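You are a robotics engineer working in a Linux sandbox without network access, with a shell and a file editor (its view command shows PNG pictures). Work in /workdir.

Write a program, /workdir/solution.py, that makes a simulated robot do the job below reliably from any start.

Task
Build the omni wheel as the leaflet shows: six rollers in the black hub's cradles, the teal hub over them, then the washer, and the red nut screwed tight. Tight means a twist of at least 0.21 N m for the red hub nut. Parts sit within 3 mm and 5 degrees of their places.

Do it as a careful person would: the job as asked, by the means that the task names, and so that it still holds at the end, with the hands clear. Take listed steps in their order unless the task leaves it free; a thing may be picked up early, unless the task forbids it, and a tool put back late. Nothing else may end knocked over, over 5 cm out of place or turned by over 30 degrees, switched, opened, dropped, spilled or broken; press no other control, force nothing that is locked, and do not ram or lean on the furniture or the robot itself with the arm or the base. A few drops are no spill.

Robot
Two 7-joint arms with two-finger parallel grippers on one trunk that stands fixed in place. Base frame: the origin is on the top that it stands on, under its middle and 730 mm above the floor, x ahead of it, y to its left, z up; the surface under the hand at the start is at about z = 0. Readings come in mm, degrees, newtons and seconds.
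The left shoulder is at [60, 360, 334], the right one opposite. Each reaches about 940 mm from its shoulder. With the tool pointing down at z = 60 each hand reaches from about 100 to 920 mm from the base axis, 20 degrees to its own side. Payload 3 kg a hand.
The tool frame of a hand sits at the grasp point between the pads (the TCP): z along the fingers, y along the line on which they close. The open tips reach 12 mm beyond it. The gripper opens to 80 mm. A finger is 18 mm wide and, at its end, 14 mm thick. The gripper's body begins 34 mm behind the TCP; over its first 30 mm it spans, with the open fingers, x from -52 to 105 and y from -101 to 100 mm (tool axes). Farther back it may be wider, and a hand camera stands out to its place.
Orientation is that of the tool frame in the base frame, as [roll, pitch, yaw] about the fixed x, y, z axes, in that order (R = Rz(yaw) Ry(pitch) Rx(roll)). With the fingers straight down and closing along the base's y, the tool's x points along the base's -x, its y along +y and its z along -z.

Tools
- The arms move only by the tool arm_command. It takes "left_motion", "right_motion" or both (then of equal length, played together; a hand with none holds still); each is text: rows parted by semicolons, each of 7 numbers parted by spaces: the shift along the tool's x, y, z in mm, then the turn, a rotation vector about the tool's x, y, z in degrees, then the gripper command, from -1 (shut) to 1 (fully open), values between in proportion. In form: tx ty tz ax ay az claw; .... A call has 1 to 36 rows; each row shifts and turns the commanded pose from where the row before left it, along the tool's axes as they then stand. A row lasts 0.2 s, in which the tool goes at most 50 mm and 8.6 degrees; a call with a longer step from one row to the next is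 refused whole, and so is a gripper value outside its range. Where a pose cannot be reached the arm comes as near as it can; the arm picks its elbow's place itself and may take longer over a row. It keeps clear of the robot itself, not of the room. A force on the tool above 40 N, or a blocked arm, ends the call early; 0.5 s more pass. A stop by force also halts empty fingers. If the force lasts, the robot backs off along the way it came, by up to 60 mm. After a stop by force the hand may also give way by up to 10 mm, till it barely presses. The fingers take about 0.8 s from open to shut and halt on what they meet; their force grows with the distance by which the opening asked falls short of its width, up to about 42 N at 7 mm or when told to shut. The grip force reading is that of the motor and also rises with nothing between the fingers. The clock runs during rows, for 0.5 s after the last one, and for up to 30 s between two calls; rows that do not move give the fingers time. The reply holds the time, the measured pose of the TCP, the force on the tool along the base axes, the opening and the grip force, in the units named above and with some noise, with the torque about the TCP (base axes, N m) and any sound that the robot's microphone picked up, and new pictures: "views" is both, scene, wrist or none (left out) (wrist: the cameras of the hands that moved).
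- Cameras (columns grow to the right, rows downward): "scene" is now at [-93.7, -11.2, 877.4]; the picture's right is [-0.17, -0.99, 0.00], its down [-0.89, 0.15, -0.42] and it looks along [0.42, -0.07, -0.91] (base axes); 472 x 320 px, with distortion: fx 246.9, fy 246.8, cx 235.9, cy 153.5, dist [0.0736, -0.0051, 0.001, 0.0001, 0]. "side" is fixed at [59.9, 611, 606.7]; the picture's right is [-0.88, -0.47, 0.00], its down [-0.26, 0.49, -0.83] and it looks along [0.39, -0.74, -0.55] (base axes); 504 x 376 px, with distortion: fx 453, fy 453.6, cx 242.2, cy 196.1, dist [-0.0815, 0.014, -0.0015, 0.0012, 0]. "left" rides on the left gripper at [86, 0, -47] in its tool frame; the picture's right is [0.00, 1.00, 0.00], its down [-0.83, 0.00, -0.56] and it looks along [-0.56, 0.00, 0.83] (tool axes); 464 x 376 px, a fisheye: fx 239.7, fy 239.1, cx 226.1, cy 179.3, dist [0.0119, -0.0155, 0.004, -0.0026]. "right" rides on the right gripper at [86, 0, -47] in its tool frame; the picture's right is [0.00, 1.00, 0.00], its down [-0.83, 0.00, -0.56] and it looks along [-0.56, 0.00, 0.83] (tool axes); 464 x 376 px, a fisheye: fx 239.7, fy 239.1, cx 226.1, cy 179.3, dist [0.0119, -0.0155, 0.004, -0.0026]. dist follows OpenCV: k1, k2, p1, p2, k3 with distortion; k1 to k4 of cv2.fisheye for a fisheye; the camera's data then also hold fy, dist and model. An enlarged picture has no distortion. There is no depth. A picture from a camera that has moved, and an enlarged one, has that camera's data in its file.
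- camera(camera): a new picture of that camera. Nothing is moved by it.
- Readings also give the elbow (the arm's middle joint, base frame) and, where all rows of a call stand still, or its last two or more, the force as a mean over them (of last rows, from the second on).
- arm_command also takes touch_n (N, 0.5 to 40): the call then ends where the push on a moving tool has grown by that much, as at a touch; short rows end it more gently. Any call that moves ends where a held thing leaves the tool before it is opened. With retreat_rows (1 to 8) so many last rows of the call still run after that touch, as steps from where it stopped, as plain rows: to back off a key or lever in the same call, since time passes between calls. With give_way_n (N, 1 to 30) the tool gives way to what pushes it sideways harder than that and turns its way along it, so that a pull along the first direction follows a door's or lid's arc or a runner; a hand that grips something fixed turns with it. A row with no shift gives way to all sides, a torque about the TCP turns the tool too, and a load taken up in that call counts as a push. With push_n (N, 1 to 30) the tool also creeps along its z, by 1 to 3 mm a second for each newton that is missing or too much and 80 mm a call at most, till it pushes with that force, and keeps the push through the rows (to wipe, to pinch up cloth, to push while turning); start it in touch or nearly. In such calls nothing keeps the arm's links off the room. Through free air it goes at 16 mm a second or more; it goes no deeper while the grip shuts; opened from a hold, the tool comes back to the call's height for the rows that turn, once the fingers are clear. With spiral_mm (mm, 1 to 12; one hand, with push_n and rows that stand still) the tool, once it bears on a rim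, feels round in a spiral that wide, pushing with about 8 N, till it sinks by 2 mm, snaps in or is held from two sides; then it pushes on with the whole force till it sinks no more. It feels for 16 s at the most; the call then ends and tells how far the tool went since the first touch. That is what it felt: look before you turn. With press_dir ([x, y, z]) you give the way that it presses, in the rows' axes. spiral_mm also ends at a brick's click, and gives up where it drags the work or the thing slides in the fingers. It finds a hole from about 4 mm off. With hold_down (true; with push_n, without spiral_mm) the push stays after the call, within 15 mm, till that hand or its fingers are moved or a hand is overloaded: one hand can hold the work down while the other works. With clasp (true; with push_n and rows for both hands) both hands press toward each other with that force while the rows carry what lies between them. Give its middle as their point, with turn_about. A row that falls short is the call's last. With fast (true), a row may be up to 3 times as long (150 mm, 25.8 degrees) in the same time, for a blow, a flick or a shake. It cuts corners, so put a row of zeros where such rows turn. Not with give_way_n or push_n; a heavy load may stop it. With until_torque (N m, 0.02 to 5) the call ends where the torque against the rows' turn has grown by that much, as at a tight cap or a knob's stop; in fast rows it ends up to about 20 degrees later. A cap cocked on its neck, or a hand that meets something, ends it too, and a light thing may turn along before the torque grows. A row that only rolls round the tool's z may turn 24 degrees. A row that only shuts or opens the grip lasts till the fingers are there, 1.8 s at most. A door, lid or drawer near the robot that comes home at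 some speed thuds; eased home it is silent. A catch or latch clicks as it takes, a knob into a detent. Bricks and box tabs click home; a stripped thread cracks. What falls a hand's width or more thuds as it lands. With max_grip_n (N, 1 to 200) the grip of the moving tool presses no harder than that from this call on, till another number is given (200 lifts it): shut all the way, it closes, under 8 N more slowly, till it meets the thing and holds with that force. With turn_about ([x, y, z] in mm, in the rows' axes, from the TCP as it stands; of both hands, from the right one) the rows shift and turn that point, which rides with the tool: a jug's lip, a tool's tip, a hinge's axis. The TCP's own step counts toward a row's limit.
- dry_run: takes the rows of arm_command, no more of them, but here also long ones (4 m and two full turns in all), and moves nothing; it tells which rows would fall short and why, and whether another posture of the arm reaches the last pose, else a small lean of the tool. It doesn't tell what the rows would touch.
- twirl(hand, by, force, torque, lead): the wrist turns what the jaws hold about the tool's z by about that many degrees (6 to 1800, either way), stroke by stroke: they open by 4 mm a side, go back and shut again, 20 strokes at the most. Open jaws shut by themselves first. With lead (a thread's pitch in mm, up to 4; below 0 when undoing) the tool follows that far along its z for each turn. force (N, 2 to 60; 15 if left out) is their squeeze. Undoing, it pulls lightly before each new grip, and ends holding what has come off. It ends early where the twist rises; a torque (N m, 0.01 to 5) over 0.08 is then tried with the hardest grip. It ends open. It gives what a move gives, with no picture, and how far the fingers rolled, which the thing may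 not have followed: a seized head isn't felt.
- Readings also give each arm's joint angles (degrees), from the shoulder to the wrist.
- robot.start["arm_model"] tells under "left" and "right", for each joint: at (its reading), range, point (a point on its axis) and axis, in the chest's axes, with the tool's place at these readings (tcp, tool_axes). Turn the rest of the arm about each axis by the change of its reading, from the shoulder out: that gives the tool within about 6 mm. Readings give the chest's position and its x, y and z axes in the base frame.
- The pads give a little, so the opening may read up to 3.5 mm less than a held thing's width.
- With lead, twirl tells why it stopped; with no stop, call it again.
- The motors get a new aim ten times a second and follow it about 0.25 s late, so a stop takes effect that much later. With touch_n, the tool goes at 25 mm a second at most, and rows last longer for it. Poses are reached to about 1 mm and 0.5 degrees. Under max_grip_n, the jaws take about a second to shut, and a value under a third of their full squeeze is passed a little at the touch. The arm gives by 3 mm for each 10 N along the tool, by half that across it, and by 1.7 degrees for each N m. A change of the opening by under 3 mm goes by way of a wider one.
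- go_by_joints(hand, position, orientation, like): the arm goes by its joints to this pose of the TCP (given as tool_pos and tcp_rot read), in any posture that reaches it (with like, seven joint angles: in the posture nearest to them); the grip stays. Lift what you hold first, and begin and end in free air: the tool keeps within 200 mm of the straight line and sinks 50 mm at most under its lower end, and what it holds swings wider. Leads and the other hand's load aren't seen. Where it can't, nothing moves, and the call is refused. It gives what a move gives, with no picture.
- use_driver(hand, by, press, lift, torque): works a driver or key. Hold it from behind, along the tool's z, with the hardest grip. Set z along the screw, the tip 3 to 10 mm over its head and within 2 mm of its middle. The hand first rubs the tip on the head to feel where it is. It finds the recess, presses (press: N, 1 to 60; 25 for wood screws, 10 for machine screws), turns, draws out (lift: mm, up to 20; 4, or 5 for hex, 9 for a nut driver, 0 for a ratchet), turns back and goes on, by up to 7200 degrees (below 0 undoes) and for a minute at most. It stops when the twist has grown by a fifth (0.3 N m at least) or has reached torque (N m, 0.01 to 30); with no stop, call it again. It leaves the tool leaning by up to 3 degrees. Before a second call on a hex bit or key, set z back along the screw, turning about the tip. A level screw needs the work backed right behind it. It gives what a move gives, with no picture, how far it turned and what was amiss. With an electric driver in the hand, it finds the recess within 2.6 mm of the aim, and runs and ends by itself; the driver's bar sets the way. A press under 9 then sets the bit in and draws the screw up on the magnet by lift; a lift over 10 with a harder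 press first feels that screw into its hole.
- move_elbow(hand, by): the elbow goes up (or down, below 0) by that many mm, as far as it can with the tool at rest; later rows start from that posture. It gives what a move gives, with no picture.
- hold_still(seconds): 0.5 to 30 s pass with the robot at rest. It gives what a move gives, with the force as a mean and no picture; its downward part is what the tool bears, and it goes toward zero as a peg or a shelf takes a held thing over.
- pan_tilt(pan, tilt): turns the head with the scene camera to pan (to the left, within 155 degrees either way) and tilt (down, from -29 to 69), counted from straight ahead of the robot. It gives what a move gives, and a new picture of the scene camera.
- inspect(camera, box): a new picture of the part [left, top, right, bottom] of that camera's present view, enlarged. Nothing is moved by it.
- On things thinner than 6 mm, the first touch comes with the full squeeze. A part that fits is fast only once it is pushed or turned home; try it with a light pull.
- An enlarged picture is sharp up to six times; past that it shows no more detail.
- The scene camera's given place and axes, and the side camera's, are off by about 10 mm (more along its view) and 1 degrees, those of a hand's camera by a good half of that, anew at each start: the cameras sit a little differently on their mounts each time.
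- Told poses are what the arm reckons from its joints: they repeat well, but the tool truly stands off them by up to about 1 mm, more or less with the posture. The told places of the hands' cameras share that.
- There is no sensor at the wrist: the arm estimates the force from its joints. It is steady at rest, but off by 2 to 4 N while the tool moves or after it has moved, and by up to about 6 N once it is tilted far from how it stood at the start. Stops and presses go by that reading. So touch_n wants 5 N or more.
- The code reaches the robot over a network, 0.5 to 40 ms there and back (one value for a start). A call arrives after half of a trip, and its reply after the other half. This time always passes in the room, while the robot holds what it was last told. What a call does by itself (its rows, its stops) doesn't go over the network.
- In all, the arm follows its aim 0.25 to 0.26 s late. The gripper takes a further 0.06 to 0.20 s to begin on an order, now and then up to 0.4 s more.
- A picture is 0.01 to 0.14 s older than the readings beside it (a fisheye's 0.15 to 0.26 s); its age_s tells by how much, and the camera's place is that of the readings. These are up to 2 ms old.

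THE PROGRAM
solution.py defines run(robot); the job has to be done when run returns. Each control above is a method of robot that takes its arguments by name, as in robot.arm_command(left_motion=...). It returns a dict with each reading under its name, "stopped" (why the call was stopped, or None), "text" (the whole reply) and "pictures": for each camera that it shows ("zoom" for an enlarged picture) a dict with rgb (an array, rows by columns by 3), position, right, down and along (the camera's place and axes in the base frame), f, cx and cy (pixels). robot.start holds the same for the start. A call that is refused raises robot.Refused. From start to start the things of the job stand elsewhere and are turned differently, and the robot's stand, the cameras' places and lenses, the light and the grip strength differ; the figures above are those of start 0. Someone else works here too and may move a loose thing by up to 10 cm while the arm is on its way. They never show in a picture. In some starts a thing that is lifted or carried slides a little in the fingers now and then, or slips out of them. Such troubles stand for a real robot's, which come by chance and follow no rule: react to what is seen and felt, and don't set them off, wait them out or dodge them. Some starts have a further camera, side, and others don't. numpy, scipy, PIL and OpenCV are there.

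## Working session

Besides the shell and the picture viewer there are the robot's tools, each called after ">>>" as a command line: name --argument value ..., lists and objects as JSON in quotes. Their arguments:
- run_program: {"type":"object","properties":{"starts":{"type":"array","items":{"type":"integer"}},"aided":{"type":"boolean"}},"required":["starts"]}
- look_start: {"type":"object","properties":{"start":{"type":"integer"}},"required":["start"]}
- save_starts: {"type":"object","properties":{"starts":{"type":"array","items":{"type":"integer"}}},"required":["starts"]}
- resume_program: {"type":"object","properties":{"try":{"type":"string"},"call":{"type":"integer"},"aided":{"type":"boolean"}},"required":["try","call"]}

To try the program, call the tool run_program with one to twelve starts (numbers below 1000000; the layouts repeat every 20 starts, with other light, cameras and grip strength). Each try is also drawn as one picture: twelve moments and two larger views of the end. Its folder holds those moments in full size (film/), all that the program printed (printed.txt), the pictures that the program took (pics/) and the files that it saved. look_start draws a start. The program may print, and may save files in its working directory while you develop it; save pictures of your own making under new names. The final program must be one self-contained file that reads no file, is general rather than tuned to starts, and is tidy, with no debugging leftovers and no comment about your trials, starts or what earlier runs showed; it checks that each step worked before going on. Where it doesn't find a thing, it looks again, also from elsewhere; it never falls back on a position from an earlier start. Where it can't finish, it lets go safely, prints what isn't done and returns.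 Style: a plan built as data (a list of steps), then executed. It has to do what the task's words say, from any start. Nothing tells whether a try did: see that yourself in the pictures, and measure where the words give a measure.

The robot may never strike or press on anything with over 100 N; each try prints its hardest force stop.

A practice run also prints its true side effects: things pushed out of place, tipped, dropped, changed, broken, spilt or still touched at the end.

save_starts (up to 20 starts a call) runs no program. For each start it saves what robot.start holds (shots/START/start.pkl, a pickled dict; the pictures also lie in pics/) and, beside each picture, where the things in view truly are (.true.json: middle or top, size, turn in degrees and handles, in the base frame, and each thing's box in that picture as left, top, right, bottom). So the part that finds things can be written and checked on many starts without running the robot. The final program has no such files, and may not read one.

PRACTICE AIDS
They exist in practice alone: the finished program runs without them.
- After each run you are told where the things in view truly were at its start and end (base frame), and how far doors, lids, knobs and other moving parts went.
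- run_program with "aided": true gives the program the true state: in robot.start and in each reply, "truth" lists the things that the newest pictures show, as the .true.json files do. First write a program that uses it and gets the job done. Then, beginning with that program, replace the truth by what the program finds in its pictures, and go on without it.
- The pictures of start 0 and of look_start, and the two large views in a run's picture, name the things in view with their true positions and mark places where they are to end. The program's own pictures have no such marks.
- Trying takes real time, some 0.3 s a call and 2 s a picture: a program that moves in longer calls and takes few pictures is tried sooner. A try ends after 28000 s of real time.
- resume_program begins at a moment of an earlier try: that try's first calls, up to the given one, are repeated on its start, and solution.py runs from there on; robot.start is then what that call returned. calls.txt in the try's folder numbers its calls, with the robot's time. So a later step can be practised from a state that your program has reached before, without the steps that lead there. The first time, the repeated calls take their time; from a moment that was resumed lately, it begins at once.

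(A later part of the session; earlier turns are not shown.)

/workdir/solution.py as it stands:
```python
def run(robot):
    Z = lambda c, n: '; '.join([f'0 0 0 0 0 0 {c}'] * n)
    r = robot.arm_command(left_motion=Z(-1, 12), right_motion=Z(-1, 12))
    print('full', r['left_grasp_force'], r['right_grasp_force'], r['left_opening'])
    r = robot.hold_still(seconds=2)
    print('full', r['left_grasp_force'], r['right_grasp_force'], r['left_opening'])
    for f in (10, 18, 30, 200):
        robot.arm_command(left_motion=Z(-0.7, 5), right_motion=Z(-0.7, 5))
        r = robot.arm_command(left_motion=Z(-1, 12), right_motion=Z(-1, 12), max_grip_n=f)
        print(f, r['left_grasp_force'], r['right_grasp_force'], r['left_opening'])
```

>>> run_program --starts '[0,19,1,2,7,13]' --aided true

```text
start 0: the program ran to its end; ended at 27 s after 10 calls; force stops 0; side effects: none; picture: runs/020_start0/film.png
truly, at the start (base frame, mm): orange roller middle [452.0, -11.0, 10.0], turned 75.0 degrees; orange roller middle [234.0, 137.0, 18.0], turned -9.0 degrees; orange roller middle [325.0, 146.0, 18.0], turned -109.0 degrees; orange roller middle [340.0, -165.0, 18.0], turned -143.0 degrees; orange roller middle [446.0, 65.0, 10.0], turned -102.0 degrees; orange roller middle [248.0, 185.0, 18.0], turned -130.0 degrees; teal upper hub middle [238.0, -215.0, 16.0], turned -8.0 degrees; steel hub washer middle [368.0, -315.0, 19.0], turned -90.0 degrees; red hub nut middle [426.0, -98.0, 12.0], turned -119.0 degrees; leaflet middle [586.0, -72.0, 133.0], turned -92.0 degrees; black lower hub middle [328.0, -70.0, 31.0], turned -90.0 degrees; omni wheel kit board middle [320.0, -70.0, 12.0], turned -90.0 degrees; orange club t-shirt middle [586.0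, -500.0, 39.0], its own corners (two of the hem, then the upper outer ends) [[667.0, -505.0, 6.0], [591.0, -523.0, 5.0], [570.0, -402.0, 5.0], [647.0, -573.0, 7.0]], the middle of its top edge [494.0, -447.0, 6.0], 17% lying open; gray shirt tote middle [595.0, -490.0, 43.0], turned 90.0 degrees
truly, at the end (base frame, mm): orange roller middle [452.0, -11.0, 10.0], turned 75.0 degrees; orange roller middle [234.0, 137.0, 18.0], turned -9.0 degrees; orange roller middle [325.0, 146.0, 18.0], turned -109.0 degrees; orange roller middle [340.0, -165.0, 18.0], turned -143.0 degrees; orange roller middle [446.0, 65.0, 10.0], turned -102.0 degrees; orange roller middle [248.0, 185.0, 18.0], turned -130.0 degrees; teal upper hub middle [238.0, -215.0, 16.0], turned -8.0 degrees; steel hub washer middle [368.0, -315.0, 19.0], turned -90.0 degrees; red hub nut middle [426.0, -98.0, 12.0], turned -119.0 degrees; leaflet middle [586.0, -72.0, 133.0], turned -92.0 degrees; black lower hub middle [328.0, -70.0, 31.0], turned -90.0 degrees; omni wheel kit board middle [320.0, -70.0, 12.0], turned -90.0 degrees; orange club t-shirt middle [586.0, -500.0, 39.0], its own corners (two of the hem, then the upper outer ends) [[667.0, -505.0, 6.0], [591.0, -523.0, 5.0], [570.0, -402.0, 5.0], [647.0, -573.0, 7.0]], the middle of its top edge [494.0, -447.0, 6.0], 17% lying open; gray shirt tote middle [595.0, -490.0, 43.0], turned 90.0 degrees
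full 29.5 31.9 0.0
full 30.1 31.5 0.0
10 24.8 24.5 0.0
18 32.9 32.8 0.0
30 8.0 7.9 0.0
200 33.0 32.4 0.0

start 19: the program ran to its end; ended at 27 s after 10 calls; force stops 0; side effects: none; picture: runs/020_start19/film.png
truly, at the start (base frame, mm): orange roller middle [459.0, 30.0, 10.0], turned 108.0 degrees; orange roller middle [203.0, 221.0, 10.0], turned -51.0 degrees; orange roller middle [240.0, 305.0, 18.0], turned -139.0 degrees; orange roller middle [200.0, -34.0, 10.0], turned 25.0 degrees; orange roller middle [469.0, 320.0, 10.0], turned -156.0 degrees; orange roller middle [403.0, 239.0, 18.0], turned -157.0 degrees; teal upper hub middle [238.0, -136.0, 16.0], turned 161.0 degrees; steel hub washer middle [368.0, -165.0, 19.0], turned -90.0 degrees; red hub nut middle [411.0, -62.0, 15.0], turned -116.0 degrees; leaflet middle [587.0, 64.0, 133.0], turned -89.0 degrees; orange club t-shirt middle [586.0, -350.0, 39.0], its own corners (two of the hem, then the upper outer ends) [[667.0, -354.0, 6.0], [591.0, -372.0, 5.0], [570.0, -251.0, 5.0], [647.0, -423.0, 7.0]], the middle of its top edge [494.0, -297.0, 6.0], 17% lying open; gray shirt tote middle [595.0, -340.0, 43.0], turned 90.0 degrees; black lower hub middle [328.0, 80.0, 31.0], turned -90.0 degrees; omni wheel kit board middle [320.0, 80.0, 12.0], turned -90.0 degrees
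truly, at the end (base frame, mm): orange roller middle [459.0, 30.0, 10.0], turned 108.0 degrees; orange roller middle [203.0, 221.0, 10.0], turned -51.0 degrees; orange roller middle [240.0, 305.0, 18.0], turned -139.0 degrees; orange roller middle [200.0, -34.0, 10.0], turned 25.0 degrees; orange roller middle [469.0, 320.0, 10.0], turned -156.0 degrees; orange roller middle [403.0, 239.0, 18.0], turned -157.0 degrees; teal upper hub middle [238.0, -136.0, 16.0], turned 161.0 degrees; steel hub washer middle [368.0, -165.0, 19.0], turned -90.0 degrees; red hub nut middle [411.0, -62.0, 15.0], turned -116.0 degrees; leaflet middle [587.0, 64.0, 133.0], turned -89.0 degrees; orange club t-shirt middle [586.0, -350.0, 39.0], its own corners (two of the hem, then the upper outer ends) [[667.0, -354.0, 6.0], [591.0, -372.0, 5.0], [570.0, -251.0, 5.0], [647.0, -423.0, 7.0]], the middle of its top edge [494.0, -297.0, 6.0], 17% lying open; gray shirt tote middle [595.0, -340.0, 43.0], turned 90.0 degrees; black lower hub middle [328.0, 80.0, 31.0], turned -90.0 degrees; omni wheel kit board middle [320.0, 80.0, 12.0], turned -90.0 degrees
full 14.9 16.4 0.0
full 14.9 16.4 0.0
10 0.0 0.1 0.0
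18 11.9 11.9 0.0
30 15.8 16.9 0.0
200 16.8 16.4 0.0

start 1: the program ran to its end; ended at 27 s after 10 calls; force stops 0; side effects: none; picture: runs/020_start1/film.png
truly, at the start (base frame, mm): orange roller middle [414.0, -177.0, 18.0], turned 40.0 degrees; orange roller middle [243.0, 86.0, 18.0], turned 102.0 degrees; orange roller middle [252.0, 144.0, 18.0], turned -35.0 degrees; orange roller middle [454.0, 208.0, 10.0], turned -144.0 degrees; orange roller middle [197.0, -62.0, 10.0], turned -60.0 degrees; orange roller middle [408.0, 288.0, 10.0], turned -117.0 degrees; teal upper hub middle [260.0, -269.0, 19.0], turned -145.0 degrees; steel hub washer middle [368.0, -265.0, 19.0], turned -90.0 degrees; red hub nut middle [383.0, -367.0, 7.0], turned -34.0 degrees; orange club t-shirt middle [586.0, -450.0, 39.0], its own corners (two of the hem, then the upper outer ends) [[667.0, -454.0, 6.0], [591.0, -472.0, 5.0], [570.0, -351.0, 5.0], [647.0, -523.0, 7.0]], the middle of its top edge [494.0, -397.0, 6.0], 17% lying open; gray shirt tote middle [595.0, -440.0, 43.0], turned 90.0 degrees; leaflet middle [601.0, -18.0, 133.0], turned -87.0 degrees; black lower hub middle [328.0, -20.0, 31.0], turned -90.0 degrees; omni wheel kit board middle [320.0, -20.0, 12.0], turned -90.0 degrees
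truly, at the end (base frame, mm): orange roller middle [414.0, -177.0, 18.0], turned 40.0 degrees; orange roller middle [243.0, 86.0, 18.0], turned 102.0 degrees; orange roller middle [252.0, 144.0, 18.0], turned -35.0 degrees; orange roller middle [454.0, 208.0, 10.0], turned -144.0 degrees; orange roller middle [197.0, -62.0, 10.0], turned -60.0 degrees; orange roller middle [408.0, 288.0, 10.0], turned -117.0 degrees; teal upper hub middle [260.0, -269.0, 19.0], turned -145.0 degrees; steel hub washer middle [368.0, -265.0, 19.0], turned -90.0 degrees; red hub nut middle [383.0, -367.0, 7.0], turned -34.0 degrees; orange club t-shirt middle [586.0, -450.0, 39.0], its own corners (two of the hem, then the upper outer ends) [[667.0, -454.0, 6.0], [591.0, -472.0, 5.0], [570.0, -351.0, 5.0], [647.0, -523.0, 7.0]], the middle of its top edge [494.0, -397.0, 6.0], 17% lying open; gray shirt tote middle [595.0, -440.0, 43.0], turned 90.0 degrees; leaflet middle [601.0, -18.0, 133.0], turned -87.0 degrees; black lower hub middle [328.0, -20.0, 31.0], turned -90.0 degrees; omni wheel kit board middle [320.0, -20.0, 12.0], turned -90.0 degrees
full 29.1 20.7 0.0
full 29.5 20.6 0.0
10 0.1 0.2 0.0
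18 29.5 30.1 0.0
30 22.3 22.2 0.0
200 29.9 29.5 0.0

start 2: the program ran to its end; ended at 26 s after 10 calls; force stops 0; side effects: none; picture: runs/020_start2/film.png
truly, at the start (base frame, mm): orange roller middle [361.0, 278.0, 18.0], turned -54.0 degrees; orange roller middle [254.0, 435.0, 10.0], turned -27.0 degrees; orange roller middle [416.0, 345.0, 18.0], turned 135.0 degrees; orange roller middle [249.0, -30.0, 18.0], turned 126.0 degrees; orange roller middle [426.0, 88.0, 15.0], turned -174.0 degrees; orange roller middle [452.0, 243.0, 10.0], turned -50.0 degrees; teal upper hub middle [191.0, 115.0, 13.0], turned 66.0 degrees; steel hub washer middle [368.0, -115.0, 19.0], turned -90.0 degrees; red hub nut middle [419.0, -104.0, 15.0], turned 130.0 degrees; leaflet middle [601.0, 126.0, 133.0], turned -90.0 degrees; black lower hub middle [328.0, 130.0, 31.0], turned -90.0 degrees; orange club t-shirt middle [586.0, -300.0, 39.0], its own corners (two of the hem, then the upper outer ends) [[667.0, -304.0, 6.0], [591.0, -322.0, 5.0], [570.0, -201.0, 5.0], [647.0, -373.0, 7.0]], the middle of its top edge [494.0, -247.0, 6.0], 17% lying open; gray shirt tote middle [595.0, -290.0, 43.0], turned 90.0 degrees; omni wheel kit board middle [320.0, 130.0, 12.0], turned -90.0 degrees
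truly, at the end (base frame, mm): orange roller middle [361.0, 278.0, 18.0], turned -54.0 degrees; orange roller middle [254.0, 435.0, 10.0], turned -27.0 degrees; orange roller middle [416.0, 345.0, 18.0], turned 135.0 degrees; orange roller middle [249.0, -30.0, 18.0], turned 126.0 degrees; orange roller middle [426.0, 88.0, 15.0], turned -174.0 degrees; orange roller middle [452.0, 243.0, 10.0], turned -50.0 degrees; teal upper hub middle [191.0, 115.0, 13.0], turned 66.0 degrees; steel hub washer middle [368.0, -115.0, 19.0], turned -90.0 degrees; red hub nut middle [419.0, -104.0, 15.0], turned 130.0 degrees; leaflet middle [601.0, 126.0, 133.0], turned -90.0 degrees; black lower hub middle [328.0, 130.0, 31.0], turned -90.0 degrees; orange club t-shirt middle [586.0, -300.0, 39.0], its own corners (two of the hem, then the upper outer ends) [[667.0, -304.0, 6.0], [591.0, -322.0, 5.0], [570.0, -201.0, 5.0], [647.0, -373.0, 7.0]], the middle of its top edge [494.0, -247.0, 6.0], 17% lying open; gray shirt tote middle [595.0, -290.0, 43.0], turned 90.0 degrees; omni wheel kit board middle [320.0, 130.0, 12.0], turned -90.0 degrees
full 23.5 23.8 0.0
full 23.5 23.2 0.0
10 0.0 23.9 0.0
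18 5.6 1.6 0.0
30 23.7 23.2 0.0
200 23.1 23.5 0.0

start 7: the program ran to its end; ended at 27 s after 10 calls; force stops 0; side effects: none; picture: runs/020_start7/film.png
truly, at the start (base frame, mm): orange roller middle [222.0, 227.0, 18.0], turned 62.0 degrees; orange roller middle [268.0, 176.0, 18.0], turned -18.0 degrees; orange roller middle [247.0, 104.0, 18.0], turned -72.0 degrees; orange roller middle [483.0, 66.0, 10.0], turned -85.0 degrees; orange roller middle [457.0, 307.0, 10.0], turned -91.0 degrees; orange roller middle [374.0, 339.0, 10.0], turned -115.0 degrees; teal upper hub middle [251.0, -105.0, 16.0], turned 160.0 degrees; steel hub washer middle [368.0, -215.0, 19.0], turned -90.0 degrees; red hub nut middle [416.0, -182.0, 15.0], turned -47.0 degrees; leaflet middle [587.0, 19.0, 133.0], turned -97.0 degrees; orange club t-shirt middle [586.0, -400.0, 39.0], its own corners (two of the hem, then the upper outer ends) [[667.0, -404.0, 6.0], [591.0, -422.0, 5.0], [570.0, -301.0, 5.0], [647.0, -473.0, 7.0]], the middle of its top edge [494.0, -347.0, 6.0], 17% lying open; black lower hub middle [328.0, 30.0, 31.0], turned -90.0 degrees; gray shirt tote middle [595.0, -390.0, 43.0], turned 90.0 degrees; omni wheel kit board middle [320.0, 30.0, 12.0], turned -90.0 degrees
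truly, at the end (base frame, mm): orange roller middle [222.0, 227.0, 18.0], turned 62.0 degrees; orange roller middle [268.0, 176.0, 18.0], turned -18.0 degrees; orange roller middle [247.0, 104.0, 18.0], turned -72.0 degrees; orange roller middle [483.0, 66.0, 10.0], turned -85.0 degrees; orange roller middle [457.0, 307.0, 10.0], turned -91.0 degrees; orange roller middle [374.0, 339.0, 10.0], turned -115.0 degrees; teal upper hub middle [251.0, -105.0, 16.0], turned 160.0 degrees; steel hub washer middle [368.0, -215.0, 19.0], turned -90.0 degrees; red hub nut middle [416.0, -182.0, 15.0], turned -47.0 degrees; leaflet middle [587.0, 19.0, 133.0], turned -97.0 degrees; orange club t-shirt middle [586.0, -400.0, 39.0], its own corners (two of the hem, then the upper outer ends) [[667.0, -404.0, 6.0], [591.0, -422.0, 5.0], [570.0, -301.0, 5.0], [647.0, -473.0, 7.0]], the middle of its top edge [494.0, -347.0, 6.0], 17% lying open; black lower hub middle [328.0, 30.0, 31.0], turned -90.0 degrees; gray shirt tote middle [595.0, -390.0, 43.0], turned 90.0 degrees; omni wheel kit board middle [320.0, 30.0, 12.0], turned -90.0 degrees
full 34.1 33.6 0.0
full 34.0 34.2 0.0
10 34.0 34.5 0.0
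18 33.9 0.2 0.0
30 7.9 8.9 0.0
200 34.2 33.9 0.0

start 13: the program ran to its end; ended at 26 s after 10 calls; force stops 0; side effects: none; picture: runs/020_start13/film.png
truly, at the start (base frame, mm): orange roller middle [168.0, -155.0, 18.0], turned 0.0 degrees; orange roller middle [360.0, -167.0, 10.0], turned 96.0 degrees; orange roller middle [132.0, 126.0, 18.0], turned -114.0 degrees; orange roller middle [197.0, 182.0, 18.0], turned -51.0 degrees; orange roller middle [296.0, 184.0, 18.0], turned -164.0 degrees; orange roller middle [142.0, 32.0, 18.0], turned 99.0 degrees; teal upper hub middle [107.0, -58.0, 14.0], turned 1.0 degrees; steel hub washer middle [268.0, -315.0, 19.0], turned -90.0 degrees; red hub nut middle [104.0, -174.0, 7.0], turned -126.0 degrees; leaflet middle [465.0, -85.0, 133.0], turned -90.0 degrees; orange club t-shirt middle [486.0, -500.0, 39.0], its own corners (two of the hem, then the upper outer ends) [[567.0, -504.0, 6.0], [491.0, -523.0, 5.0], [470.0, -401.0, 5.0], [547.0, -573.0, 7.0]], the middle of its top edge [394.0, -447.0, 6.0], 17% lying open; gray shirt tote middle [495.0, -490.0, 43.0], turned 90.0 degrees; black lower hub middle [228.0, -70.0, 31.0], turned -90.0 degrees
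truly, at the end (base frame, mm): orange roller middle [168.0, -155.0, 18.0], turned 0.0 degrees; orange roller middle [360.0, -167.0, 10.0], turned 96.0 degrees; orange roller middle [132.0, 126.0, 18.0], turned -114.0 degrees; orange roller middle [197.0, 182.0, 18.0], turned -51.0 degrees; orange roller middle [296.0, 184.0, 18.0], turned -164.0 degrees; orange roller middle [142.0, 32.0, 18.0], turned 99.0 degrees; teal upper hub middle [107.0, -58.0, 14.0], turned 1.0 degrees; steel hub washer middle [268.0, -315.0, 19.0], turned -90.0 degrees; red hub nut middle [104.0, -174.0, 7.0], turned -126.0 degrees; leaflet middle [465.0, -85.0, 133.0], turned -90.0 degrees; orange club t-shirt middle [486.0, -500.0, 39.0], its own corners (two of the hem, then the upper outer ends) [[567.0, -504.0, 6.0], [491.0, -523.0, 5.0], [470.0, -401.0, 5.0], [547.0, -573.0, 7.0]], the middle of its top edge [394.0, -447.0, 6.0], 17% lying open; gray shirt tote middle [495.0, -490.0, 43.0], turned 90.0 degrees; black lower hub middle [228.0, -70.0, 31.0], turned -90.0 degrees
full 15.8 16.6 0.0
full 15.3 16.7 0.0
10 13.0 0.0 0.0
18 1.3 12.5 0.0
30 16.5 17.0 0.0
200 16.7 16.8 0.0
```

```bash
cd /workdir && cat > dev/exp_head.py <<'EOF'
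import numpy as np
def tools(robot):
    def show(tag, r):
        T = {t['name']: t for t in r.get('truth', [])}
        n, b = T.get('red hub nut', {}), T.get('black lower hub', {})
        print(tag, r['left_tool_pos'], r['left_tcp_rot'][2], 'open', r['left_opening'], r['left_grasp_force'], 'F', r.get('left_mean force', r['left_ft_force']), 'T', r['left_wrist_torque'][2], 'nut', n.get('yaw'), n.get('centre'), 'hub', b.get('yaw'), b.get('centre'), (r['stopped'] or '')[:90], [l for l in r['text'].split('\n') if 'sound' in l or 'hear' in l or 'micro' in l or 'crack' in l] or '')
        return r
    def cmd(rows, **k): return robot.arm_command(left_motion='; '.join(rows), **k)
    return show, cmd, lambda c: f'0 0 0 0 0 0 {c}'
EOF
cat dev/exp_head.py > solution.py; cat >> solution.py <<'EOF'
def run(robot):
    show, cmd, Z = tools(robot)
    show('down', cmd(['0 0 2 0 0 0 0.05'] * 2 + [Z(0.05)] * 3))
    show('shut', cmd([Z(-1)] * 8, max_grip_n=200))
    robot.inspect(camera='left', box=[150, 170, 310, 330])
    for k in range(7): show(f'x{k}', cmd(['0.7 0 0 0 0 0 -1'] + [Z(-1)] * 3))
    show('open', cmd([Z(0.05)] * 5))
    show('back', cmd(['-4.9 0 0 0 0 0 0.05'] + [Z(0.05)] * 3))
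    show('shut', cmd([Z(-1)] * 8, max_grip_n=200))
    for k in range(8):
        r = show(k, cmd(['0 0 0 0 0 3 -1'] * 3 + [Z(-1)] * 3))
    show('open', cmd([Z(0.05)] * 5))
    show('shut', cmd([Z(-1)] * 8, max_grip_n=200))
    for k in range(10): show(f'z{k}', cmd(['0 0 -1 0 0 0 -1'] + [Z(-1)] * 3))
    show('open', cmd([Z(0.05)] * 5))
EOF
```

```text
(no output)
```

>>> resume_program --try "018_start19" --call 503 --aided true

```text
start 19: the program ran to its end; ended at 911 s after 34 calls; force stops 0; side effects: none; picture: runs/021_start19/film.png
truly, at the start (base frame, mm): orange roller middle [459.0, 30.0, 10.0], turned 108.0 degrees; orange roller middle [203.0, 221.0, 10.0], turned -51.0 degrees; orange roller middle [240.0, 305.0, 18.0], turned -139.0 degrees; orange roller middle [200.0, -34.0, 10.0], turned 25.0 degrees; orange roller middle [469.0, 320.0, 10.0], turned -156.0 degrees; orange roller middle [403.0, 239.0, 18.0], turned -157.0 degrees; teal upper hub middle [238.0, -136.0, 16.0], turned 161.0 degrees; steel hub washer middle [368.0, -165.0, 19.0], turned -90.0 degrees; red hub nut middle [411.0, -62.0, 15.0], turned -116.0 degrees; leaflet middle [587.0, 64.0, 133.0], turned -89.0 degrees; orange club t-shirt middle [586.0, -350.0, 39.0], its own corners (two of the hem, then the upper outer ends) [[667.0, -354.0, 6.0], [591.0, -372.0, 5.0], [570.0, -251.0, 5.0], [647.0, -423.0, 7.0]], the middle of its top edge [494.0, -297.0, 6.0], 17% lying open; gray shirt tote middle [595.0, -340.0, 43.0], turned 90.0 degrees; black lower hub middle [328.0, 80.0, 31.0], turned -90.0 degrees; omni wheel kit board middle [320.0, 80.0, 12.0], turned -90.0 degrees
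truly, at the end (base frame, mm): orange roller middle [291.0, 58.0, 19.0], turned 120.0 degrees; orange roller middle [363.0, 101.0, 19.0], turned -60.0 degrees; orange roller middle [291.0, 100.0, 19.0], turned -120.0 degrees; orange roller middle [328.0, 38.0, 19.0], turned 1.0 degrees; orange roller middle [363.0, 59.0, 19.0], turned -120.0 degrees; orange roller middle [328.0, 122.0, 19.0], turned -180.0 degrees; teal upper hub middle [327.0, 80.0, 29.0], turned 150.0 degrees; steel hub washer middle [327.0, 80.0, 38.0], turned -91.0 degrees; red hub nut middle [328.0, 80.0, 46.0], turned -127.0 degrees; black lower hub middle [328.0, 80.0, 31.0], turned -90.0 degrees; omni wheel kit board middle [320.0, 80.0, 12.0], turned -90.0 degrees; leaflet middle [587.0, 64.0, 133.0], turned -89.0 degrees
-127.0 [328.0, 80.0, 46.0] hub -91.0 [328.0, 80.0, 31.0]  
3 [328.0, 80.1, 53.0] 81.9 open 27.1 20.3 F [-1.16, -1.71, 0.63] T 0.09 nut -128.0 [328.0, 80.0, 46.0] hub -91.0 [328.0, 80.0, 31.0]  
4 [328.1, 80.2, 53.0] 73.1 open 27.4 21.3 F [-0.49, 1.37, 1.75] T 0.01 nut -128.0 [328.0, 80.0, 46.0] hub -91.0 [328.0, 80.0, 31.0]  
5 [328.1, 80.2, 53.0] 63.9 open 27.0 21.1 F [0.2, -1.47, 1.86] T 0.13 nut -128.0 [328.0, 80.0, 46.0] hub -91.0 [328.0, 80.0, 31.0]  
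6 [328.2, 80.2, 53.1] 54.9 open 26.8 21.4 F [1.88, 2.39, 4.9] T 0.11 nut -128.0 [328.0, 80.0, 46.0] hub -91.0 [328.0, 80.0, 31.0]  
7 [328.0, 79.9, 53.1] 45.7 open 26.8 21.6 F [0.71, 2.4, 4.85] T -0.01 nut -128.0 [328.0, 80.0, 46.0] hub -91.0 [328.0, 80.0, 31.0]  
open [327.7, 79.9, 52.5] 45.7 open 41.9 0.1 F [0.43, 0.74, 0.86] T 0.02 nut -128.0 [328.0, 80.0, 46.0] hub -91.0 [328.0, 80.0, 31.0]  
shut [327.8, 79.8, 52.5] 45.8 open 27.0 20.7 F [-0.78, 0.01, -0.52] T 0.08 nut -128.0 [328.0, 80.0, 46.0] hub -91.0 [328.0, 80.0, 31.0]  
z0 [327.8, 79.8, 52.9] 45.7 open 27.0 20.8 F [-1.38, -0.39, -1.0] T -0.02 nut -128.0 [328.0, 80.0, 47.0] hub -91.0 [328.0, 80.0, 31.0]  
z1 [327.8, 79.8, 54.2] 45.7 open 27.0 21.0 F [-0.23, 0.29, 0.65] T -0.04 nut -128.0 [328.0, 80.0, 48.0] hub -91.0 [328.0, 80.0, 32.0]  
z2 [327.7, 79.9, 55.6] 45.7 open 27.0 20.8 F [0.02, 0.08, -2.37] T -0.03 nut -128.0 [328.0, 80.0, 49.0] hub -91.0 [328.0, 80.0, 33.0]  
z3 [327.9, 80.0, 56.1] 45.7 open 27.0 20.9 F [-0.51, -0.23, -4.58] T 0.04 nut -128.0 [328.0, 80.0, 50.0] hub -91.0 [328.0, 80.0, 34.0]  
z4 [327.8, 79.9, 57.1] 45.7 open 27.0 21.0 F [-1.21, 1.03, -5.02] T -0.05 nut -128.0 [328.0, 80.0, 51.0] hub -91.0 [328.0, 80.0, 35.0]  
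z5 [327.6, 80.0, 58.3] 45.7 open 27.0 21.0 F [0.24, 1.04, -2.0] T -0.05 nut -128.0 [328.0, 80.0, 52.0] hub -91.0 [328.0, 80.0, 36.0]  
z6 [327.7, 80.2, 59.9] 45.7 open 27.0 21.6 F [-0.71, 0.25, -1.64] T -0.2 nut -128.0 [328.0, 81.0, 53.0] hub -91.0 [328.0, 81.0, 37.0]  
z7 [327.7, 80.3, 60.4] 45.7 open 27.0 21.3 F [-0.4, -1.92, -2.02] T -0.16 nut -128.0 [328.0, 81.0, 54.0] hub -91.0 [328.0, 81.0, 38.0]  
z8 [327.8, 80.2, 61.5] 45.7 open 27.0 20.9 F [-2.72, 0.4, -1.55] T -0.07 nut -128.0 [328.0, 81.0, 55.0] hub -91.0 [328.0, 81.0, 39.0]  
z9 [327.6, 80.3, 62.4] 45.7 open 27.0 21.4 F [-1.49, 0.59, -2.03] T -0.09 nut -128.0 [328.0, 81.0, 56.0] hub -91.0 [328.0, 81.0, 40.0]  
open [327.7, 80.3, 62.4] 45.7 open 42.0 0.0 F [-1.47, 0.48, -0.36] T 0.02 nut -127.0 [328.0, 80.0, 46.0] hub -90.0 [328.0, 80.0, 31.0]
```

```bash
cd /workdir && cat runs/021_start19/printed.txt | cut -c1-250; cp $(ls runs/021_start19/pics/*zoom.png | tail -1) /tmp/a.png; python3 -c "
import cv2; i=cv2.imread('/tmp/a.png'); cv2.imwrite('/tmp/a.png',cv2.resize((255*(i/255.)**0.6).astype('uint8'),None,fx=2,fy=2,interpolation=cv2.INTER_CUBIC))"
```

```text
down [327.5, 80.1, 52.9] 117.7 open 42.1 0.1 F [-1.4, 1.19, 1.65] T 0.05 nut -127.0 [328.0, 80.0, 46.0] hub -91.0 [328.0, 80.0, 31.0]  
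shut [327.7, 80.3, 52.9] 117.8 open 27.3 21.0 F [-1.02, 1.77, 1.57] T 0.07 nut -127.0 [328.0, 80.0, 46.0] hub -91.0 [328.0, 80.0, 31.0]  
x0 [327.7, 80.6, 53.0] 117.8 open 27.3 21.2 F [-0.88, -1.37, 2.76] T 0.12 nut -127.0 [328.0, 80.0, 46.0] hub -90.0 [328.0, 80.0, 31.0]  
x1 [327.2, 80.7, 53.2] 117.8 open 27.3 21.3 F [0.53, -1.12, 1.54] T 0.06 nut -127.0 [327.0, 81.0, 47.0] hub -90.0 [328.0, 80.0, 31.0]  
x2 [327.1, 80.8, 53.2] 117.8 open 27.3 20.8 F [0.39, -2.04, 1.54] T 0.05 nut -127.0 [327.0, 81.0, 47.0] hub -90.0 [327.0, 80.0, 31.0]  
x3 [326.9, 81.1, 53.7] 117.8 open 27.3 20.9 F [1.91, -5.02, 0.28] T 0.1 nut -126.0 [327.0, 81.0, 47.0] hub -90.0 [327.0, 81.0, 31.0]  
x4 [326.9, 81.2, 53.8] 117.8 open 27.3 21.1 F [2.39, -5.25, 2.19] T 0.13 nut -126.0 [327.0, 81.0, 47.0] hub -90.0 [327.0, 81.0, 31.0]  
x5 [326.9, 81.5, 54.0] 117.8 open 27.3 21.1 F [1.7, -7.54, 1.5] T 0.08 nut -126.0 [327.0, 81.0, 47.0] hub -90.0 [327.0, 81.0, 32.0]  
x6 [326.7, 82.1, 54.4] 117.7 open 27.3 20.6 F [3.64, -7.23, 0.97] T 0.08 nut -126.0 [327.0, 82.0, 48.0] hub -90.0 [327.0, 81.0, 32.0]  
open [326.9, 81.9, 54.3] 117.8 open 42.3 0.0 F [-0.66, -0.51, -1.16] T 0.03 nut -126.0 [328.0, 81.0, 46.0] hub -90.0 [328.0, 81.0, 31.0]  
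back [327.5, 80.4, 52.7] 117.8 open 42.3 0.0 F [-1.07, 1.73, 1.32] T 0.08 nut -126.0 [328.0, 81.0, 46.0] hub -90.0 [328.0, 81.0, 31.0]  
shut [327.5, 80.4, 52.7] 117.8 open 27.4 20.9 F [0.5, 2.76, -0.01] T 0.06 nut -126.0 [328.0, 81.0, 46.0] hub -90.0 [328.0, 81.0, 31.0]  
0 [327.4, 80.9, 52.8] 108.9 open 27.1 21.0 F [-0.46, 0.95, 0.13] T 0.14 nut -127.0 [328.0, 80.0, 46.0] hub -91.0 [328.0, 80.0, 31.0]  
1 [327.9, 80.1, 53.0] 100.0 open 27.0 20.9 F [0.63, -0.92, -0.12] T 0.07 nut -127.0 [328.0, 80.0, 46.0] hub -91.0 [328.0, 80.0, 31.0]  
2 [327.9, 79.9, 52.9] 90.7 open 26.8 21.2 F [-0.17, -0.85, 1.26] T -0.02 nut -127.0 [328.0, 80.0, 46.0] hub -91.0 [328.0, 80.0, 31.0]  
3 [328.0, 80.1, 53.0] 81.9 open 27.1 20.3 F [-1.16, -1.71, 0.63] T 0.09 nut -128.0 [328.0, 80.0, 46.0] hub -91.0 [328.0, 80.0, 31.0]  
4 [328.1, 80.2, 53.0] 73.1 open 27.4 21.3 F [-0.49, 1.37, 1.75] T 0.01 nut -128.0 [328.0, 80.0, 46.0] hub -91.0 [328.0, 80.0, 31.0]  
5 [328.1, 80.2, 53.0] 63.9 open 27.0 21.1 F [0.2, -1.47, 1.86] T 0.13 nut -128.0 [328.0, 80.0, 46.0] hub -91.0 [328.0, 80.0, 31.0]  
6 [328.2, 80.2, 53.1] 54.9 open 26.8 21.4 F [1.88, 2.39, 4.9] T 0.11 nut -128.0 [328.0, 80.0, 46.0] hub -91.0 [328.0, 80.0, 31.0]  
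7 [328.0, 79.9, 53.1] 45.7 open 26.8 21.6 F [0.71, 2.4, 4.85] T -0.01 nut -128.0 [328.0, 80.0, 46.0] hub -91.0 [328.0, 80.0, 31.0]  
open [327.7, 79.9, 52.5] 45.7 open 41.9 0.1 F [0.43, 0.74, 0.86] T 0.02 nut -128.0 [328.0, 80.0, 46.0] hub -91.0 [328.0, 80.0, 31.0]  
shut [327.8, 79.8, 52.5] 45.8 open 27.0 20.7 F [-0.78, 0.01, -0.52] T 0.08 nut -128.0 [328.0, 80.0, 46.0] hub -91.0 [328.0, 80.0, 31.0]  
z0 [327.8, 79.8, 52.9] 45.7 open 27.0 20.8 F [-1.38, -0.39, -1.0] T -0.02 nut -128.0 [328.0, 80.0, 47.0] hub -91.0 [328.0, 80.0, 31.0]  
z1 [327.8, 79.8, 54.2] 45.7 open 27.0 21.0 F [-0.23, 0.29, 0.65] T -0.04 nut -128.0 [328.0, 80.0, 48.0] hub -91.0 [328.0, 80.0, 32.0]  
z2 [327.7, 79.9, 55.6] 45.7 open 27.0 20.8 F [0.02, 0.08, -2.37] T -0.03 nut -128.0 [328.0, 80.0, 49.0] hub -91.0 [328.0, 80.0, 33.0]  
z3 [327.9, 80.0, 56.1] 45.7 open 27.0 20.9 F [-0.51, -0.23, -4.58] T 0.04 nut -128.0 [328.0, 80.0, 50.0] hub -91.0 [328.0, 80.0, 34.0]  
z4 [327.8, 79.9, 57.1] 45.7 open 27.0 21.0 F [-1.21, 1.03, -5.02] T -0.05 nut -128.0 [328.0, 80.0, 51.0] hub -91.0 [328.0, 80.0, 35.0]  
z5 [327.6, 80.0, 58.3] 45.7 open 27.0 21.0 F [0.24, 1.04, -2.0] T -0.05 nut -128.0 [328.0, 80.0, 52.0] hub -91.0 [328.0, 80.0, 36.0]  
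z6 [327.7, 80.2, 59.9] 45.7 open 27.0 21.6 F [-0.71, 0.25, -1.64] T -0.2 nut -128.0 [328.0, 81.0, 53.0] hub -91.0 [328.0, 81.0, 37.0]  
z7 [327.7, 80.3, 60.4] 45.7 open 27.0 21.3 F [-0.4, -1.92, -2.02] T -0.16 nut -128.0 [328.0, 81.0, 54.0] hub -91.0 [328.0, 81.0, 38.0]  
z8 [327.8, 80.2, 61.5] 45.7 open 27.0 20.9 F [-2.72, 0.4, -1.55] T -0.07 nut -128.0 [328.0, 81.0, 55.0] hub -91.0 [328.0, 81.0, 39.0]  
z9 [327.6, 80.3, 62.4] 45.7 open 27.0 21.4 F [-1.49, 0.59, -2.03] T -0.09 nut -128.0 [328.0, 81.0, 56.0] hub -91.0 [328.0, 81.0, 40.0]  
open [327.7, 80.3, 62.4] 45.7 open 42.0 0.0 F [-1.47, 0.48, -0.36] T 0.02 nut -127.0 [328.0, 80.0, 46.0] hub -90.0 [328.0, 80.0, 31.0]  
```

View /tmp/a.png

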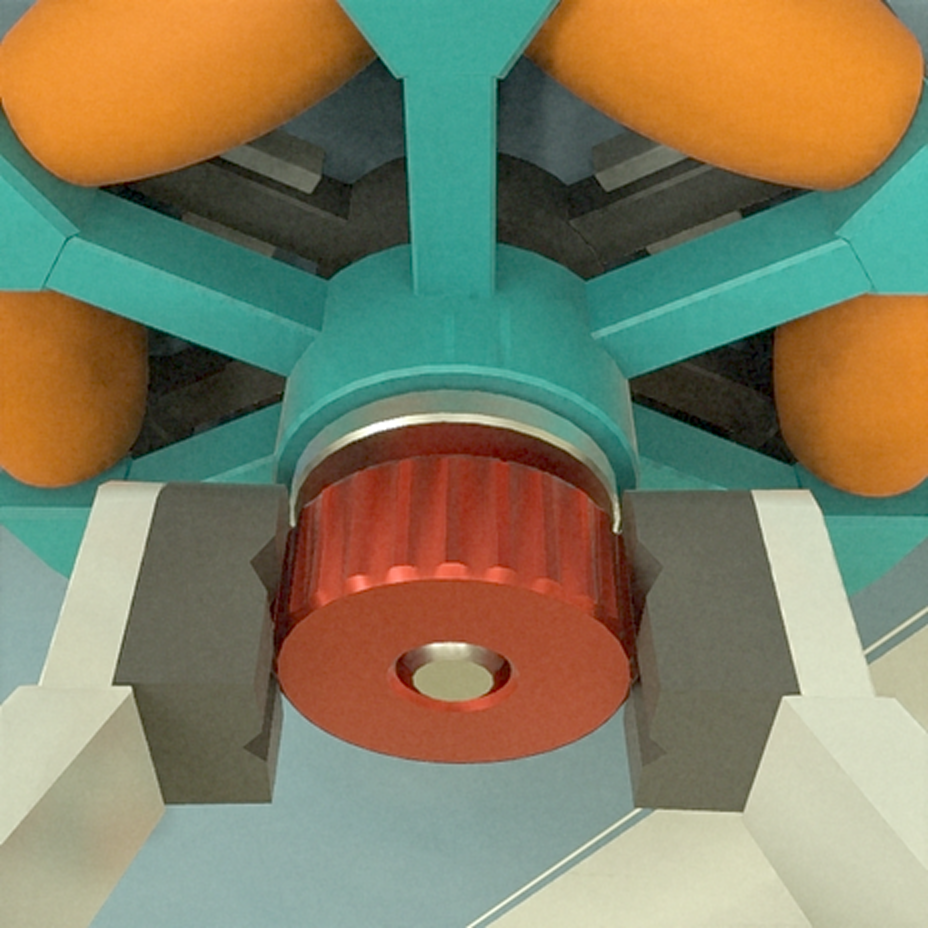

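```bash
cd /workdir && cat dev/exp_head.py > solution.py; cat >> solution.py <<'EOF'
def run(robot):
    show, cmd, Z = tools(robot)
    show('down', cmd(['0 0 2 0 0 0 0.05'] + [Z(0.05)] * 3))
    for rate, n, kw in ((8, 12, {}), (24, 4, {}), (24, 8, {}), (25.7, 8, dict(fast=True))):
        show('shut', cmd([Z(-1)] * 8, max_grip_n=200))
        show(f'rate {rate}', cmd([f'0 0 0 0 0 {rate} -1'] * n + [Z(-1)] * 2, **kw))
        show('open', cmd([Z(0.05)] * 5))
        show('back', cmd([f'0 0 0 0 0 {-rate * n / 9} 0.05'] * 9 + [Z(0.05)] * 2))
    # tips on the top face
    show('up', cmd(['0 0 -6 0 0 0 0.05'] * 2 + [Z(0.05)] * 2))
    show('narrow', cmd([Z(-0.45)] * 5))
    show('touch', cmd(['0 0 1 0 0 0 -0.45'] * 8, touch_n=6))
    show('push', cmd([Z(-0.45)] * 8, push_n=30))
    robot.inspect(camera='left', box=[150, 170, 310, 330])
    for k in range(10): show(f'top {k}', cmd(['0 0 0 0 0 3 -0.45'] * 3 + [Z(-0.45)] * 2, push_n=30))
    show('up', cmd(['0 0 -6 0 0 0 -0.45'] * 3 + [Z(-0.45)] * 2))
EOF
```

```text
(no output)
```

>>> resume_program --try "018_start19" --call 503 --aided true

```text
start 19: the program ran to its end; ended at 921 s after 33 calls; force stops 0; side effects: none; picture: runs/022_start19/film.png
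truly, at the start (base frame, mm): orange roller middle [459.0, 30.0, 10.0], turned 108.0 degrees; orange roller middle [203.0, 221.0, 10.0], turned -51.0 degrees; orange roller middle [240.0, 305.0, 18.0], turned -139.0 degrees; orange roller middle [200.0, -34.0, 10.0], turned 25.0 degrees; orange roller middle [469.0, 320.0, 10.0], turned -156.0 degrees; orange roller middle [403.0, 239.0, 18.0], turned -157.0 degrees; teal upper hub middle [238.0, -136.0, 16.0], turned 161.0 degrees; steel hub washer middle [368.0, -165.0, 19.0], turned -90.0 degrees; red hub nut middle [411.0, -62.0, 15.0], turned -116.0 degrees; leaflet middle [587.0, 64.0, 133.0], turned -89.0 degrees; orange club t-shirt middle [586.0, -350.0, 39.0], its own corners (two of the hem, then the upper outer ends) [[667.0, -354.0, 6.0], [591.0, -372.0, 5.0], [570.0, -251.0, 5.0], [647.0, -423.0, 7.0]], the middle of its top edge [494.0, -297.0, 6.0], 17% lying open; gray shirt tote middle [595.0, -340.0, 43.0], turned 90.0 degrees; black lower hub middle [328.0, 80.0, 31.0], turned -90.0 degrees; omni wheel kit board middle [320.0, 80.0, 12.0], turned -90.0 degrees
truly, at the end (base frame, mm): orange roller middle [291.0, 60.0, 19.0], turned 120.0 degrees; orange roller middle [364.0, 101.0, 19.0], turned -61.0 degrees; orange roller middle [292.0, 101.0, 19.0], turned -121.0 degrees; orange roller middle [327.0, 39.0, 19.0], turned -1.0 degrees; orange roller middle [364.0, 59.0, 19.0], turned -121.0 degrees; orange roller middle [328.0, 122.0, 19.0], turned 179.0 degrees; teal upper hub middle [328.0, 80.0, 29.0], turned 149.0 degrees; steel hub washer middle [328.0, 80.0, 38.0], turned -92.0 degrees; red hub nut middle [328.0, 80.0, 46.0], turned -131.0 degrees; black lower hub middle [328.0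, 80.0, 31.0], turned -91.0 degrees; omni wheel kit board middle [320.0, 80.0, 12.0], turned -90.0 degrees; leaflet middle [587.0, 64.0, 133.0], turned -89.0 degrees
04 nut -130.0 [328.0, 81.0, 47.0] hub -91.0 [328.0, 80.0, 31.0]  
open [328.1, 80.2, 54.8] -87.9 open 42.0 0.0 F [-2.08, -1.2, -0.29] T 0.07 nut -130.0 [328.0, 80.0, 46.0] hub -91.0 [328.0, 80.0, 31.0]  
back [327.9, 80.1, 55.0] 117.8 open 42.0 0.0 F [-1.28, -0.66, -0.01] T 0.0 nut -130.0 [328.0, 80.0, 46.0] hub -91.0 [328.0, 80.0, 31.0]  
up [327.7, 80.3, 66.3] 117.7 open 42.0 0.1 F [0.36, 2.32, -0.32] T -0.1 nut -130.0 [328.0, 80.0, 46.0] hub -91.0 [328.0, 80.0, 31.0]  
narrow [327.7, 80.3, 66.3] 117.7 open 22.1 0.1 F [0.87, 1.76, -0.33] T -0.05 nut -130.0 [328.0, 80.0, 46.0] hub -91.0 [328.0, 80.0, 31.0]  
touch [327.7, 80.4, 65.8] 117.7 open 22.1 0.0 F [-2.4, 0.6, -1.4] T -0.04 nut -130.0 [328.0, 80.0, 46.0] hub -91.0 [328.0, 80.0, 31.0] stopped in row 3 (left hand): the force on the tool changed by as much as was asked; the c 
push [328.1, 80.2, 65.1] 117.8 open 21.3 0.1 F [-5.19, 6.13, 27.45] T 0.15 nut -130.0 [328.0, 80.0, 46.0] hub -91.0 [328.0, 80.0, 30.0]  
top 0 [328.1, 79.7, 65.1] 108.8 open 22.3 0.4 F [-6.0, 5.42, 30.68] T 0.07 nut -130.0 [328.0, 80.0, 46.0] hub -91.0 [328.0, 80.0, 30.0]  
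top 1 [329.2, 78.1, 65.1] 100.0 open 22.9 2.0 F [-3.54, -0.34, 29.18] T -0.06 nut -130.0 [328.0, 80.0, 46.0] hub -91.0 [328.0, 80.0, 30.0]  
top 2 [329.3, 78.6, 65.1] 90.7 open 22.6 1.0 F [-1.98, 0.84, 29.86] T 0.05 nut -130.0 [328.0, 80.0, 46.0] hub -91.0 [328.0, 80.0, 30.0]  
top 3 [329.0, 79.1, 65.0] 82.0 open 22.5 1.0 F [-1.48, 1.37, 30.51] T 0.16 nut -130.0 [328.0, 80.0, 46.0] hub -91.0 [328.0, 80.0, 30.0]  
top 4 [329.1, 78.9, 65.1] 73.1 open 22.3 0.6 F [-4.0, 4.76, 31.18] T 0.18 nut -130.0 [328.0, 80.0, 46.0] hub -91.0 [328.0, 80.0, 30.0]  
top 5 [328.9, 78.9, 65.0] 64.1 open 22.6 1.3 F [-4.58, 1.81, 31.13] T 0.1 nut -130.0 [328.0, 80.0, 46.0] hub -91.0 [328.0, 80.0, 30.0]  
top 6 [328.9, 79.1, 65.0] 55.0 open 22.3 1.1 F [-3.98, 2.45, 31.05] T 0.15 nut -130.0 [328.0, 80.0, 46.0] hub -91.0 [328.0, 80.0, 30.0]  
top 7 [328.5, 78.3, 65.1] 46.1 open 22.8 1.7 F [-4.28, -1.08, 30.24] T 0.12 nut -130.0 [328.0, 80.0, 46.0] hub -91.0 [328.0, 80.0, 30.0]  
top 8 [328.4, 78.2, 65.1] 36.8 open 22.6 1.5 F [-3.85, 1.22, 27.91] T 0.11 nut -131.0 [328.0, 80.0, 46.0] hub -91.0 [328.0, 80.0, 30.0]  
top 9 [328.1, 78.2, 65.2] 28.0 open 22.6 1.2 F [-6.03, 0.49, 28.83] T 0.12 nut -131.0 [328.0, 80.0, 46.0] hub -91.0 [328.0, 80.0, 31.0]  
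up [327.6, 81.5, 76.0] 27.9 open 22.1 0.0 F [-0.91, 0.17, -0.05] T -0.06 nut -131.0 [328.0, 80.0, 46.0] hub -91.0 [328.0, 80.0, 31.0]
```

```bash
cd /workdir && cat runs/022_start19/printed.txt | cut -c1-200
```

```text
down [327.7, 80.7, 55.2] 117.7 open 42.1 0.1 F [-1.77, 1.38, 2.75] T 0.07 nut -127.0 [328.0, 80.0, 46.0] hub -91.0 [328.0, 80.0, 31.0]  
shut [327.6, 80.7, 55.2] 117.7 open 27.3 21.0 F [-2.2, 0.98, 2.01] T 0.01 nut -127.0 [328.0, 80.0, 46.0] hub -91.0 [328.0, 80.0, 31.0]  
rate 8 [327.5, 79.5, 55.2] 21.6 open 27.1 21.2 F [0.16, -2.3, 5.12] T -0.07 nut -127.0 [328.0, 80.0, 46.0] hub -91.0 [328.0, 80.0, 31.0]  
open [327.6, 80.5, 55.3] 21.6 open 42.1 0.1 F [-0.09, -1.5, 1.27] T 0.01 nut -127.0 [328.0, 80.0, 46.0] hub -91.0 [328.0, 80.0, 31.0]  
back [327.8, 80.6, 54.9] 117.9 open 42.1 0.0 F [0.17, -0.18, 0.13] T 0.02 nut -127.0 [328.0, 80.0, 46.0] hub -91.0 [328.0, 80.0, 31.0]  
shut [327.7, 80.5, 54.9] 117.9 open 27.3 20.9 F [-0.41, -0.96, 0.35] T 0.0 nut -127.0 [328.0, 80.0, 46.0] hub -91.0 [328.0, 80.0, 31.0]  
rate 24 [327.8, 80.0, 55.3] 21.7 open 27.1 21.1 F [0.7, 0.74, 2.75] T 0.01 nut -128.0 [328.0, 80.0, 46.0] hub -91.0 [328.0, 80.0, 31.0]  
open [327.8, 80.1, 55.3] 21.7 open 42.1 0.0 F [0.46, 2.43, 1.83] T 0.05 nut -128.0 [328.0, 80.0, 46.0] hub -91.0 [328.0, 80.0, 31.0]  
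back [328.2, 80.5, 55.1] 117.7 open 42.1 0.1 F [0.7, 0.45, 0.52] T -0.02 nut -128.0 [328.0, 80.0, 46.0] hub -91.0 [328.0, 80.0, 31.0]  
shut [327.5, 80.6, 55.3] 117.7 open 27.3 21.1 F [-0.62, -0.4, 1.59] T 0.09 nut -128.0 [328.0, 80.0, 46.0] hub -91.0 [328.0, 80.0, 31.0]  
rate 24 [327.9, 80.3, 55.5] -74.4 open 26.8 21.0 F [0.28, -1.4, 1.45] T 0.05 nut -128.0 [328.0, 80.0, 47.0] hub -91.0 [328.0, 80.0, 31.0]  
open [327.9, 80.3, 55.4] -74.4 open 41.9 0.0 F [0.27, -0.97, 2.0] T 0.03 nut -128.0 [328.0, 80.0, 46.0] hub -91.0 [328.0, 80.0, 31.0]  
back [327.8, 80.7, 55.6] 117.8 open 41.9 0.0 F [0.01, 0.39, -0.18] T 0.03 nut -128.0 [328.0, 80.0, 46.0] hub -91.0 [328.0, 80.0, 31.0]  
shut [327.5, 80.8, 55.5] 117.8 open 27.3 21.3 F [-1.05, 1.6, 0.04] T -0.01 nut -128.0 [328.0, 80.0, 46.0] hub -91.0 [328.0, 80.0, 31.0]  
rate 25.7 [328.1, 79.8, 55.2] -87.9 open 27.0 21.2 F [-0.5, -0.91, 1.19] T 0.04 nut -130.0 [328.0, 81.0, 47.0] hub -91.0 [328.0, 80.0, 31.0]  
open [328.1, 80.2, 54.8] -87.9 open 42.0 0.0 F [-2.08, -1.2, -0.29] T 0.07 nut -130.0 [328.0, 80.0, 46.0] hub -91.0 [328.0, 80.0, 31.0]  
back [327.9, 80.1, 55.0] 117.8 open 42.0 0.0 F [-1.28, -0.66, -0.01] T 0.0 nut -130.0 [328.0, 80.0, 46.0] hub -91.0 [328.0, 80.0, 31.0]  
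up [327.7, 80.3, 66.3] 117.7 open 42.0 0.1 F [0.36, 2.32, -0.32] T -0.1 nut -130.0 [328.0, 80.0, 46.0] hub -91.0 [328.0, 80.0, 31.0]  
narrow [327.7, 80.3, 66.3] 117.7 open 22.1 0.1 F [0.87, 1.76, -0.33] T -0.05 nut -130.0 [328.0, 80.0, 46.0] hub -91.0 [328.0, 80.0, 31.0]  
touch [327.7, 80.4, 65.8] 117.7 open 22.1 0.0 F [-2.4, 0.6, -1.4] T -0.04 nut -130.0 [328.0, 80.0, 46.0] hub -91.0 [328.0, 80.0, 31.0] stopped in row 3 (left hand): the force on the tool changed by as
push [328.1, 80.2, 65.1] 117.8 open 21.3 0.1 F [-5.19, 6.13, 27.45] T 0.15 nut -130.0 [328.0, 80.0, 46.0] hub -91.0 [328.0, 80.0, 30.0]  
top 0 [328.1, 79.7, 65.1] 108.8 open 22.3 0.4 F [-6.0, 5.42, 30.68] T 0.07 nut -130.0 [328.0, 80.0, 46.0] hub -91.0 [328.0, 80.0, 30.0]  
top 1 [329.2, 78.1, 65.1] 100.0 open 22.9 2.0 F [-3.54, -0.34, 29.18] T -0.06 nut -130.0 [328.0, 80.0, 46.0] hub -91.0 [328.0, 80.0, 30.0]  
top 2 [329.3, 78.6, 65.1] 90.7 open 22.6 1.0 F [-1.98, 0.84, 29.86] T 0.05 nut -130.0 [328.0, 80.0, 46.0] hub -91.0 [328.0, 80.0, 30.0]  
top 3 [329.0, 79.1, 65.0] 82.0 open 22.5 1.0 F [-1.48, 1.37, 30.51] T 0.16 nut -130.0 [328.0, 80.0, 46.0] hub -91.0 [328.0, 80.0, 30.0]  
top 4 [329.1, 78.9, 65.1] 73.1 open 22.3 0.6 F [-4.0, 4.76, 31.18] T 0.18 nut -130.0 [328.0, 80.0, 46.0] hub -91.0 [328.0, 80.0, 30.0]  
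top 5 [328.9, 78.9, 65.0] 64.1 open 22.6 1.3 F [-4.58, 1.81, 31.13] T 0.1 nut -130.0 [328.0, 80.0, 46.0] hub -91.0 [328.0, 80.0, 30.0]  
top 6 [328.9, 79.1, 65.0] 55.0 open 22.3 1.1 F [-3.98, 2.45, 31.05] T 0.15 nut -130.0 [328.0, 80.0, 46.0] hub -91.0 [328.0, 80.0, 30.0]  
top 7 [328.5, 78.3, 65.1] 46.1 open 22.8 1.7 F [-4.28, -1.08, 30.24] T 0.12 nut -130.0 [328.0, 80.0, 46.0] hub -91.0 [328.0, 80.0, 30.0]  
top 8 [328.4, 78.2, 65.1] 36.8 open 22.6 1.5 F [-3.85, 1.22, 27.91] T 0.11 nut -131.0 [328.0, 80.0, 46.0] hub -91.0 [328.0, 80.0, 30.0]  
top 9 [328.1, 78.2, 65.2] 28.0 open 22.6 1.2 F [-6.03, 0.49, 28.83] T 0.12 nut -131.0 [328.0, 80.0, 46.0] hub -91.0 [328.0, 80.0, 31.0]  
up [327.6, 81.5, 76.0] 27.9 open 22.1 0.0 F [-0.91, 0.17, -0.05] T -0.06 nut -131.0 [328.0, 80.0, 46.0] hub -91.0 [328.0, 80.0, 31.0]  
```

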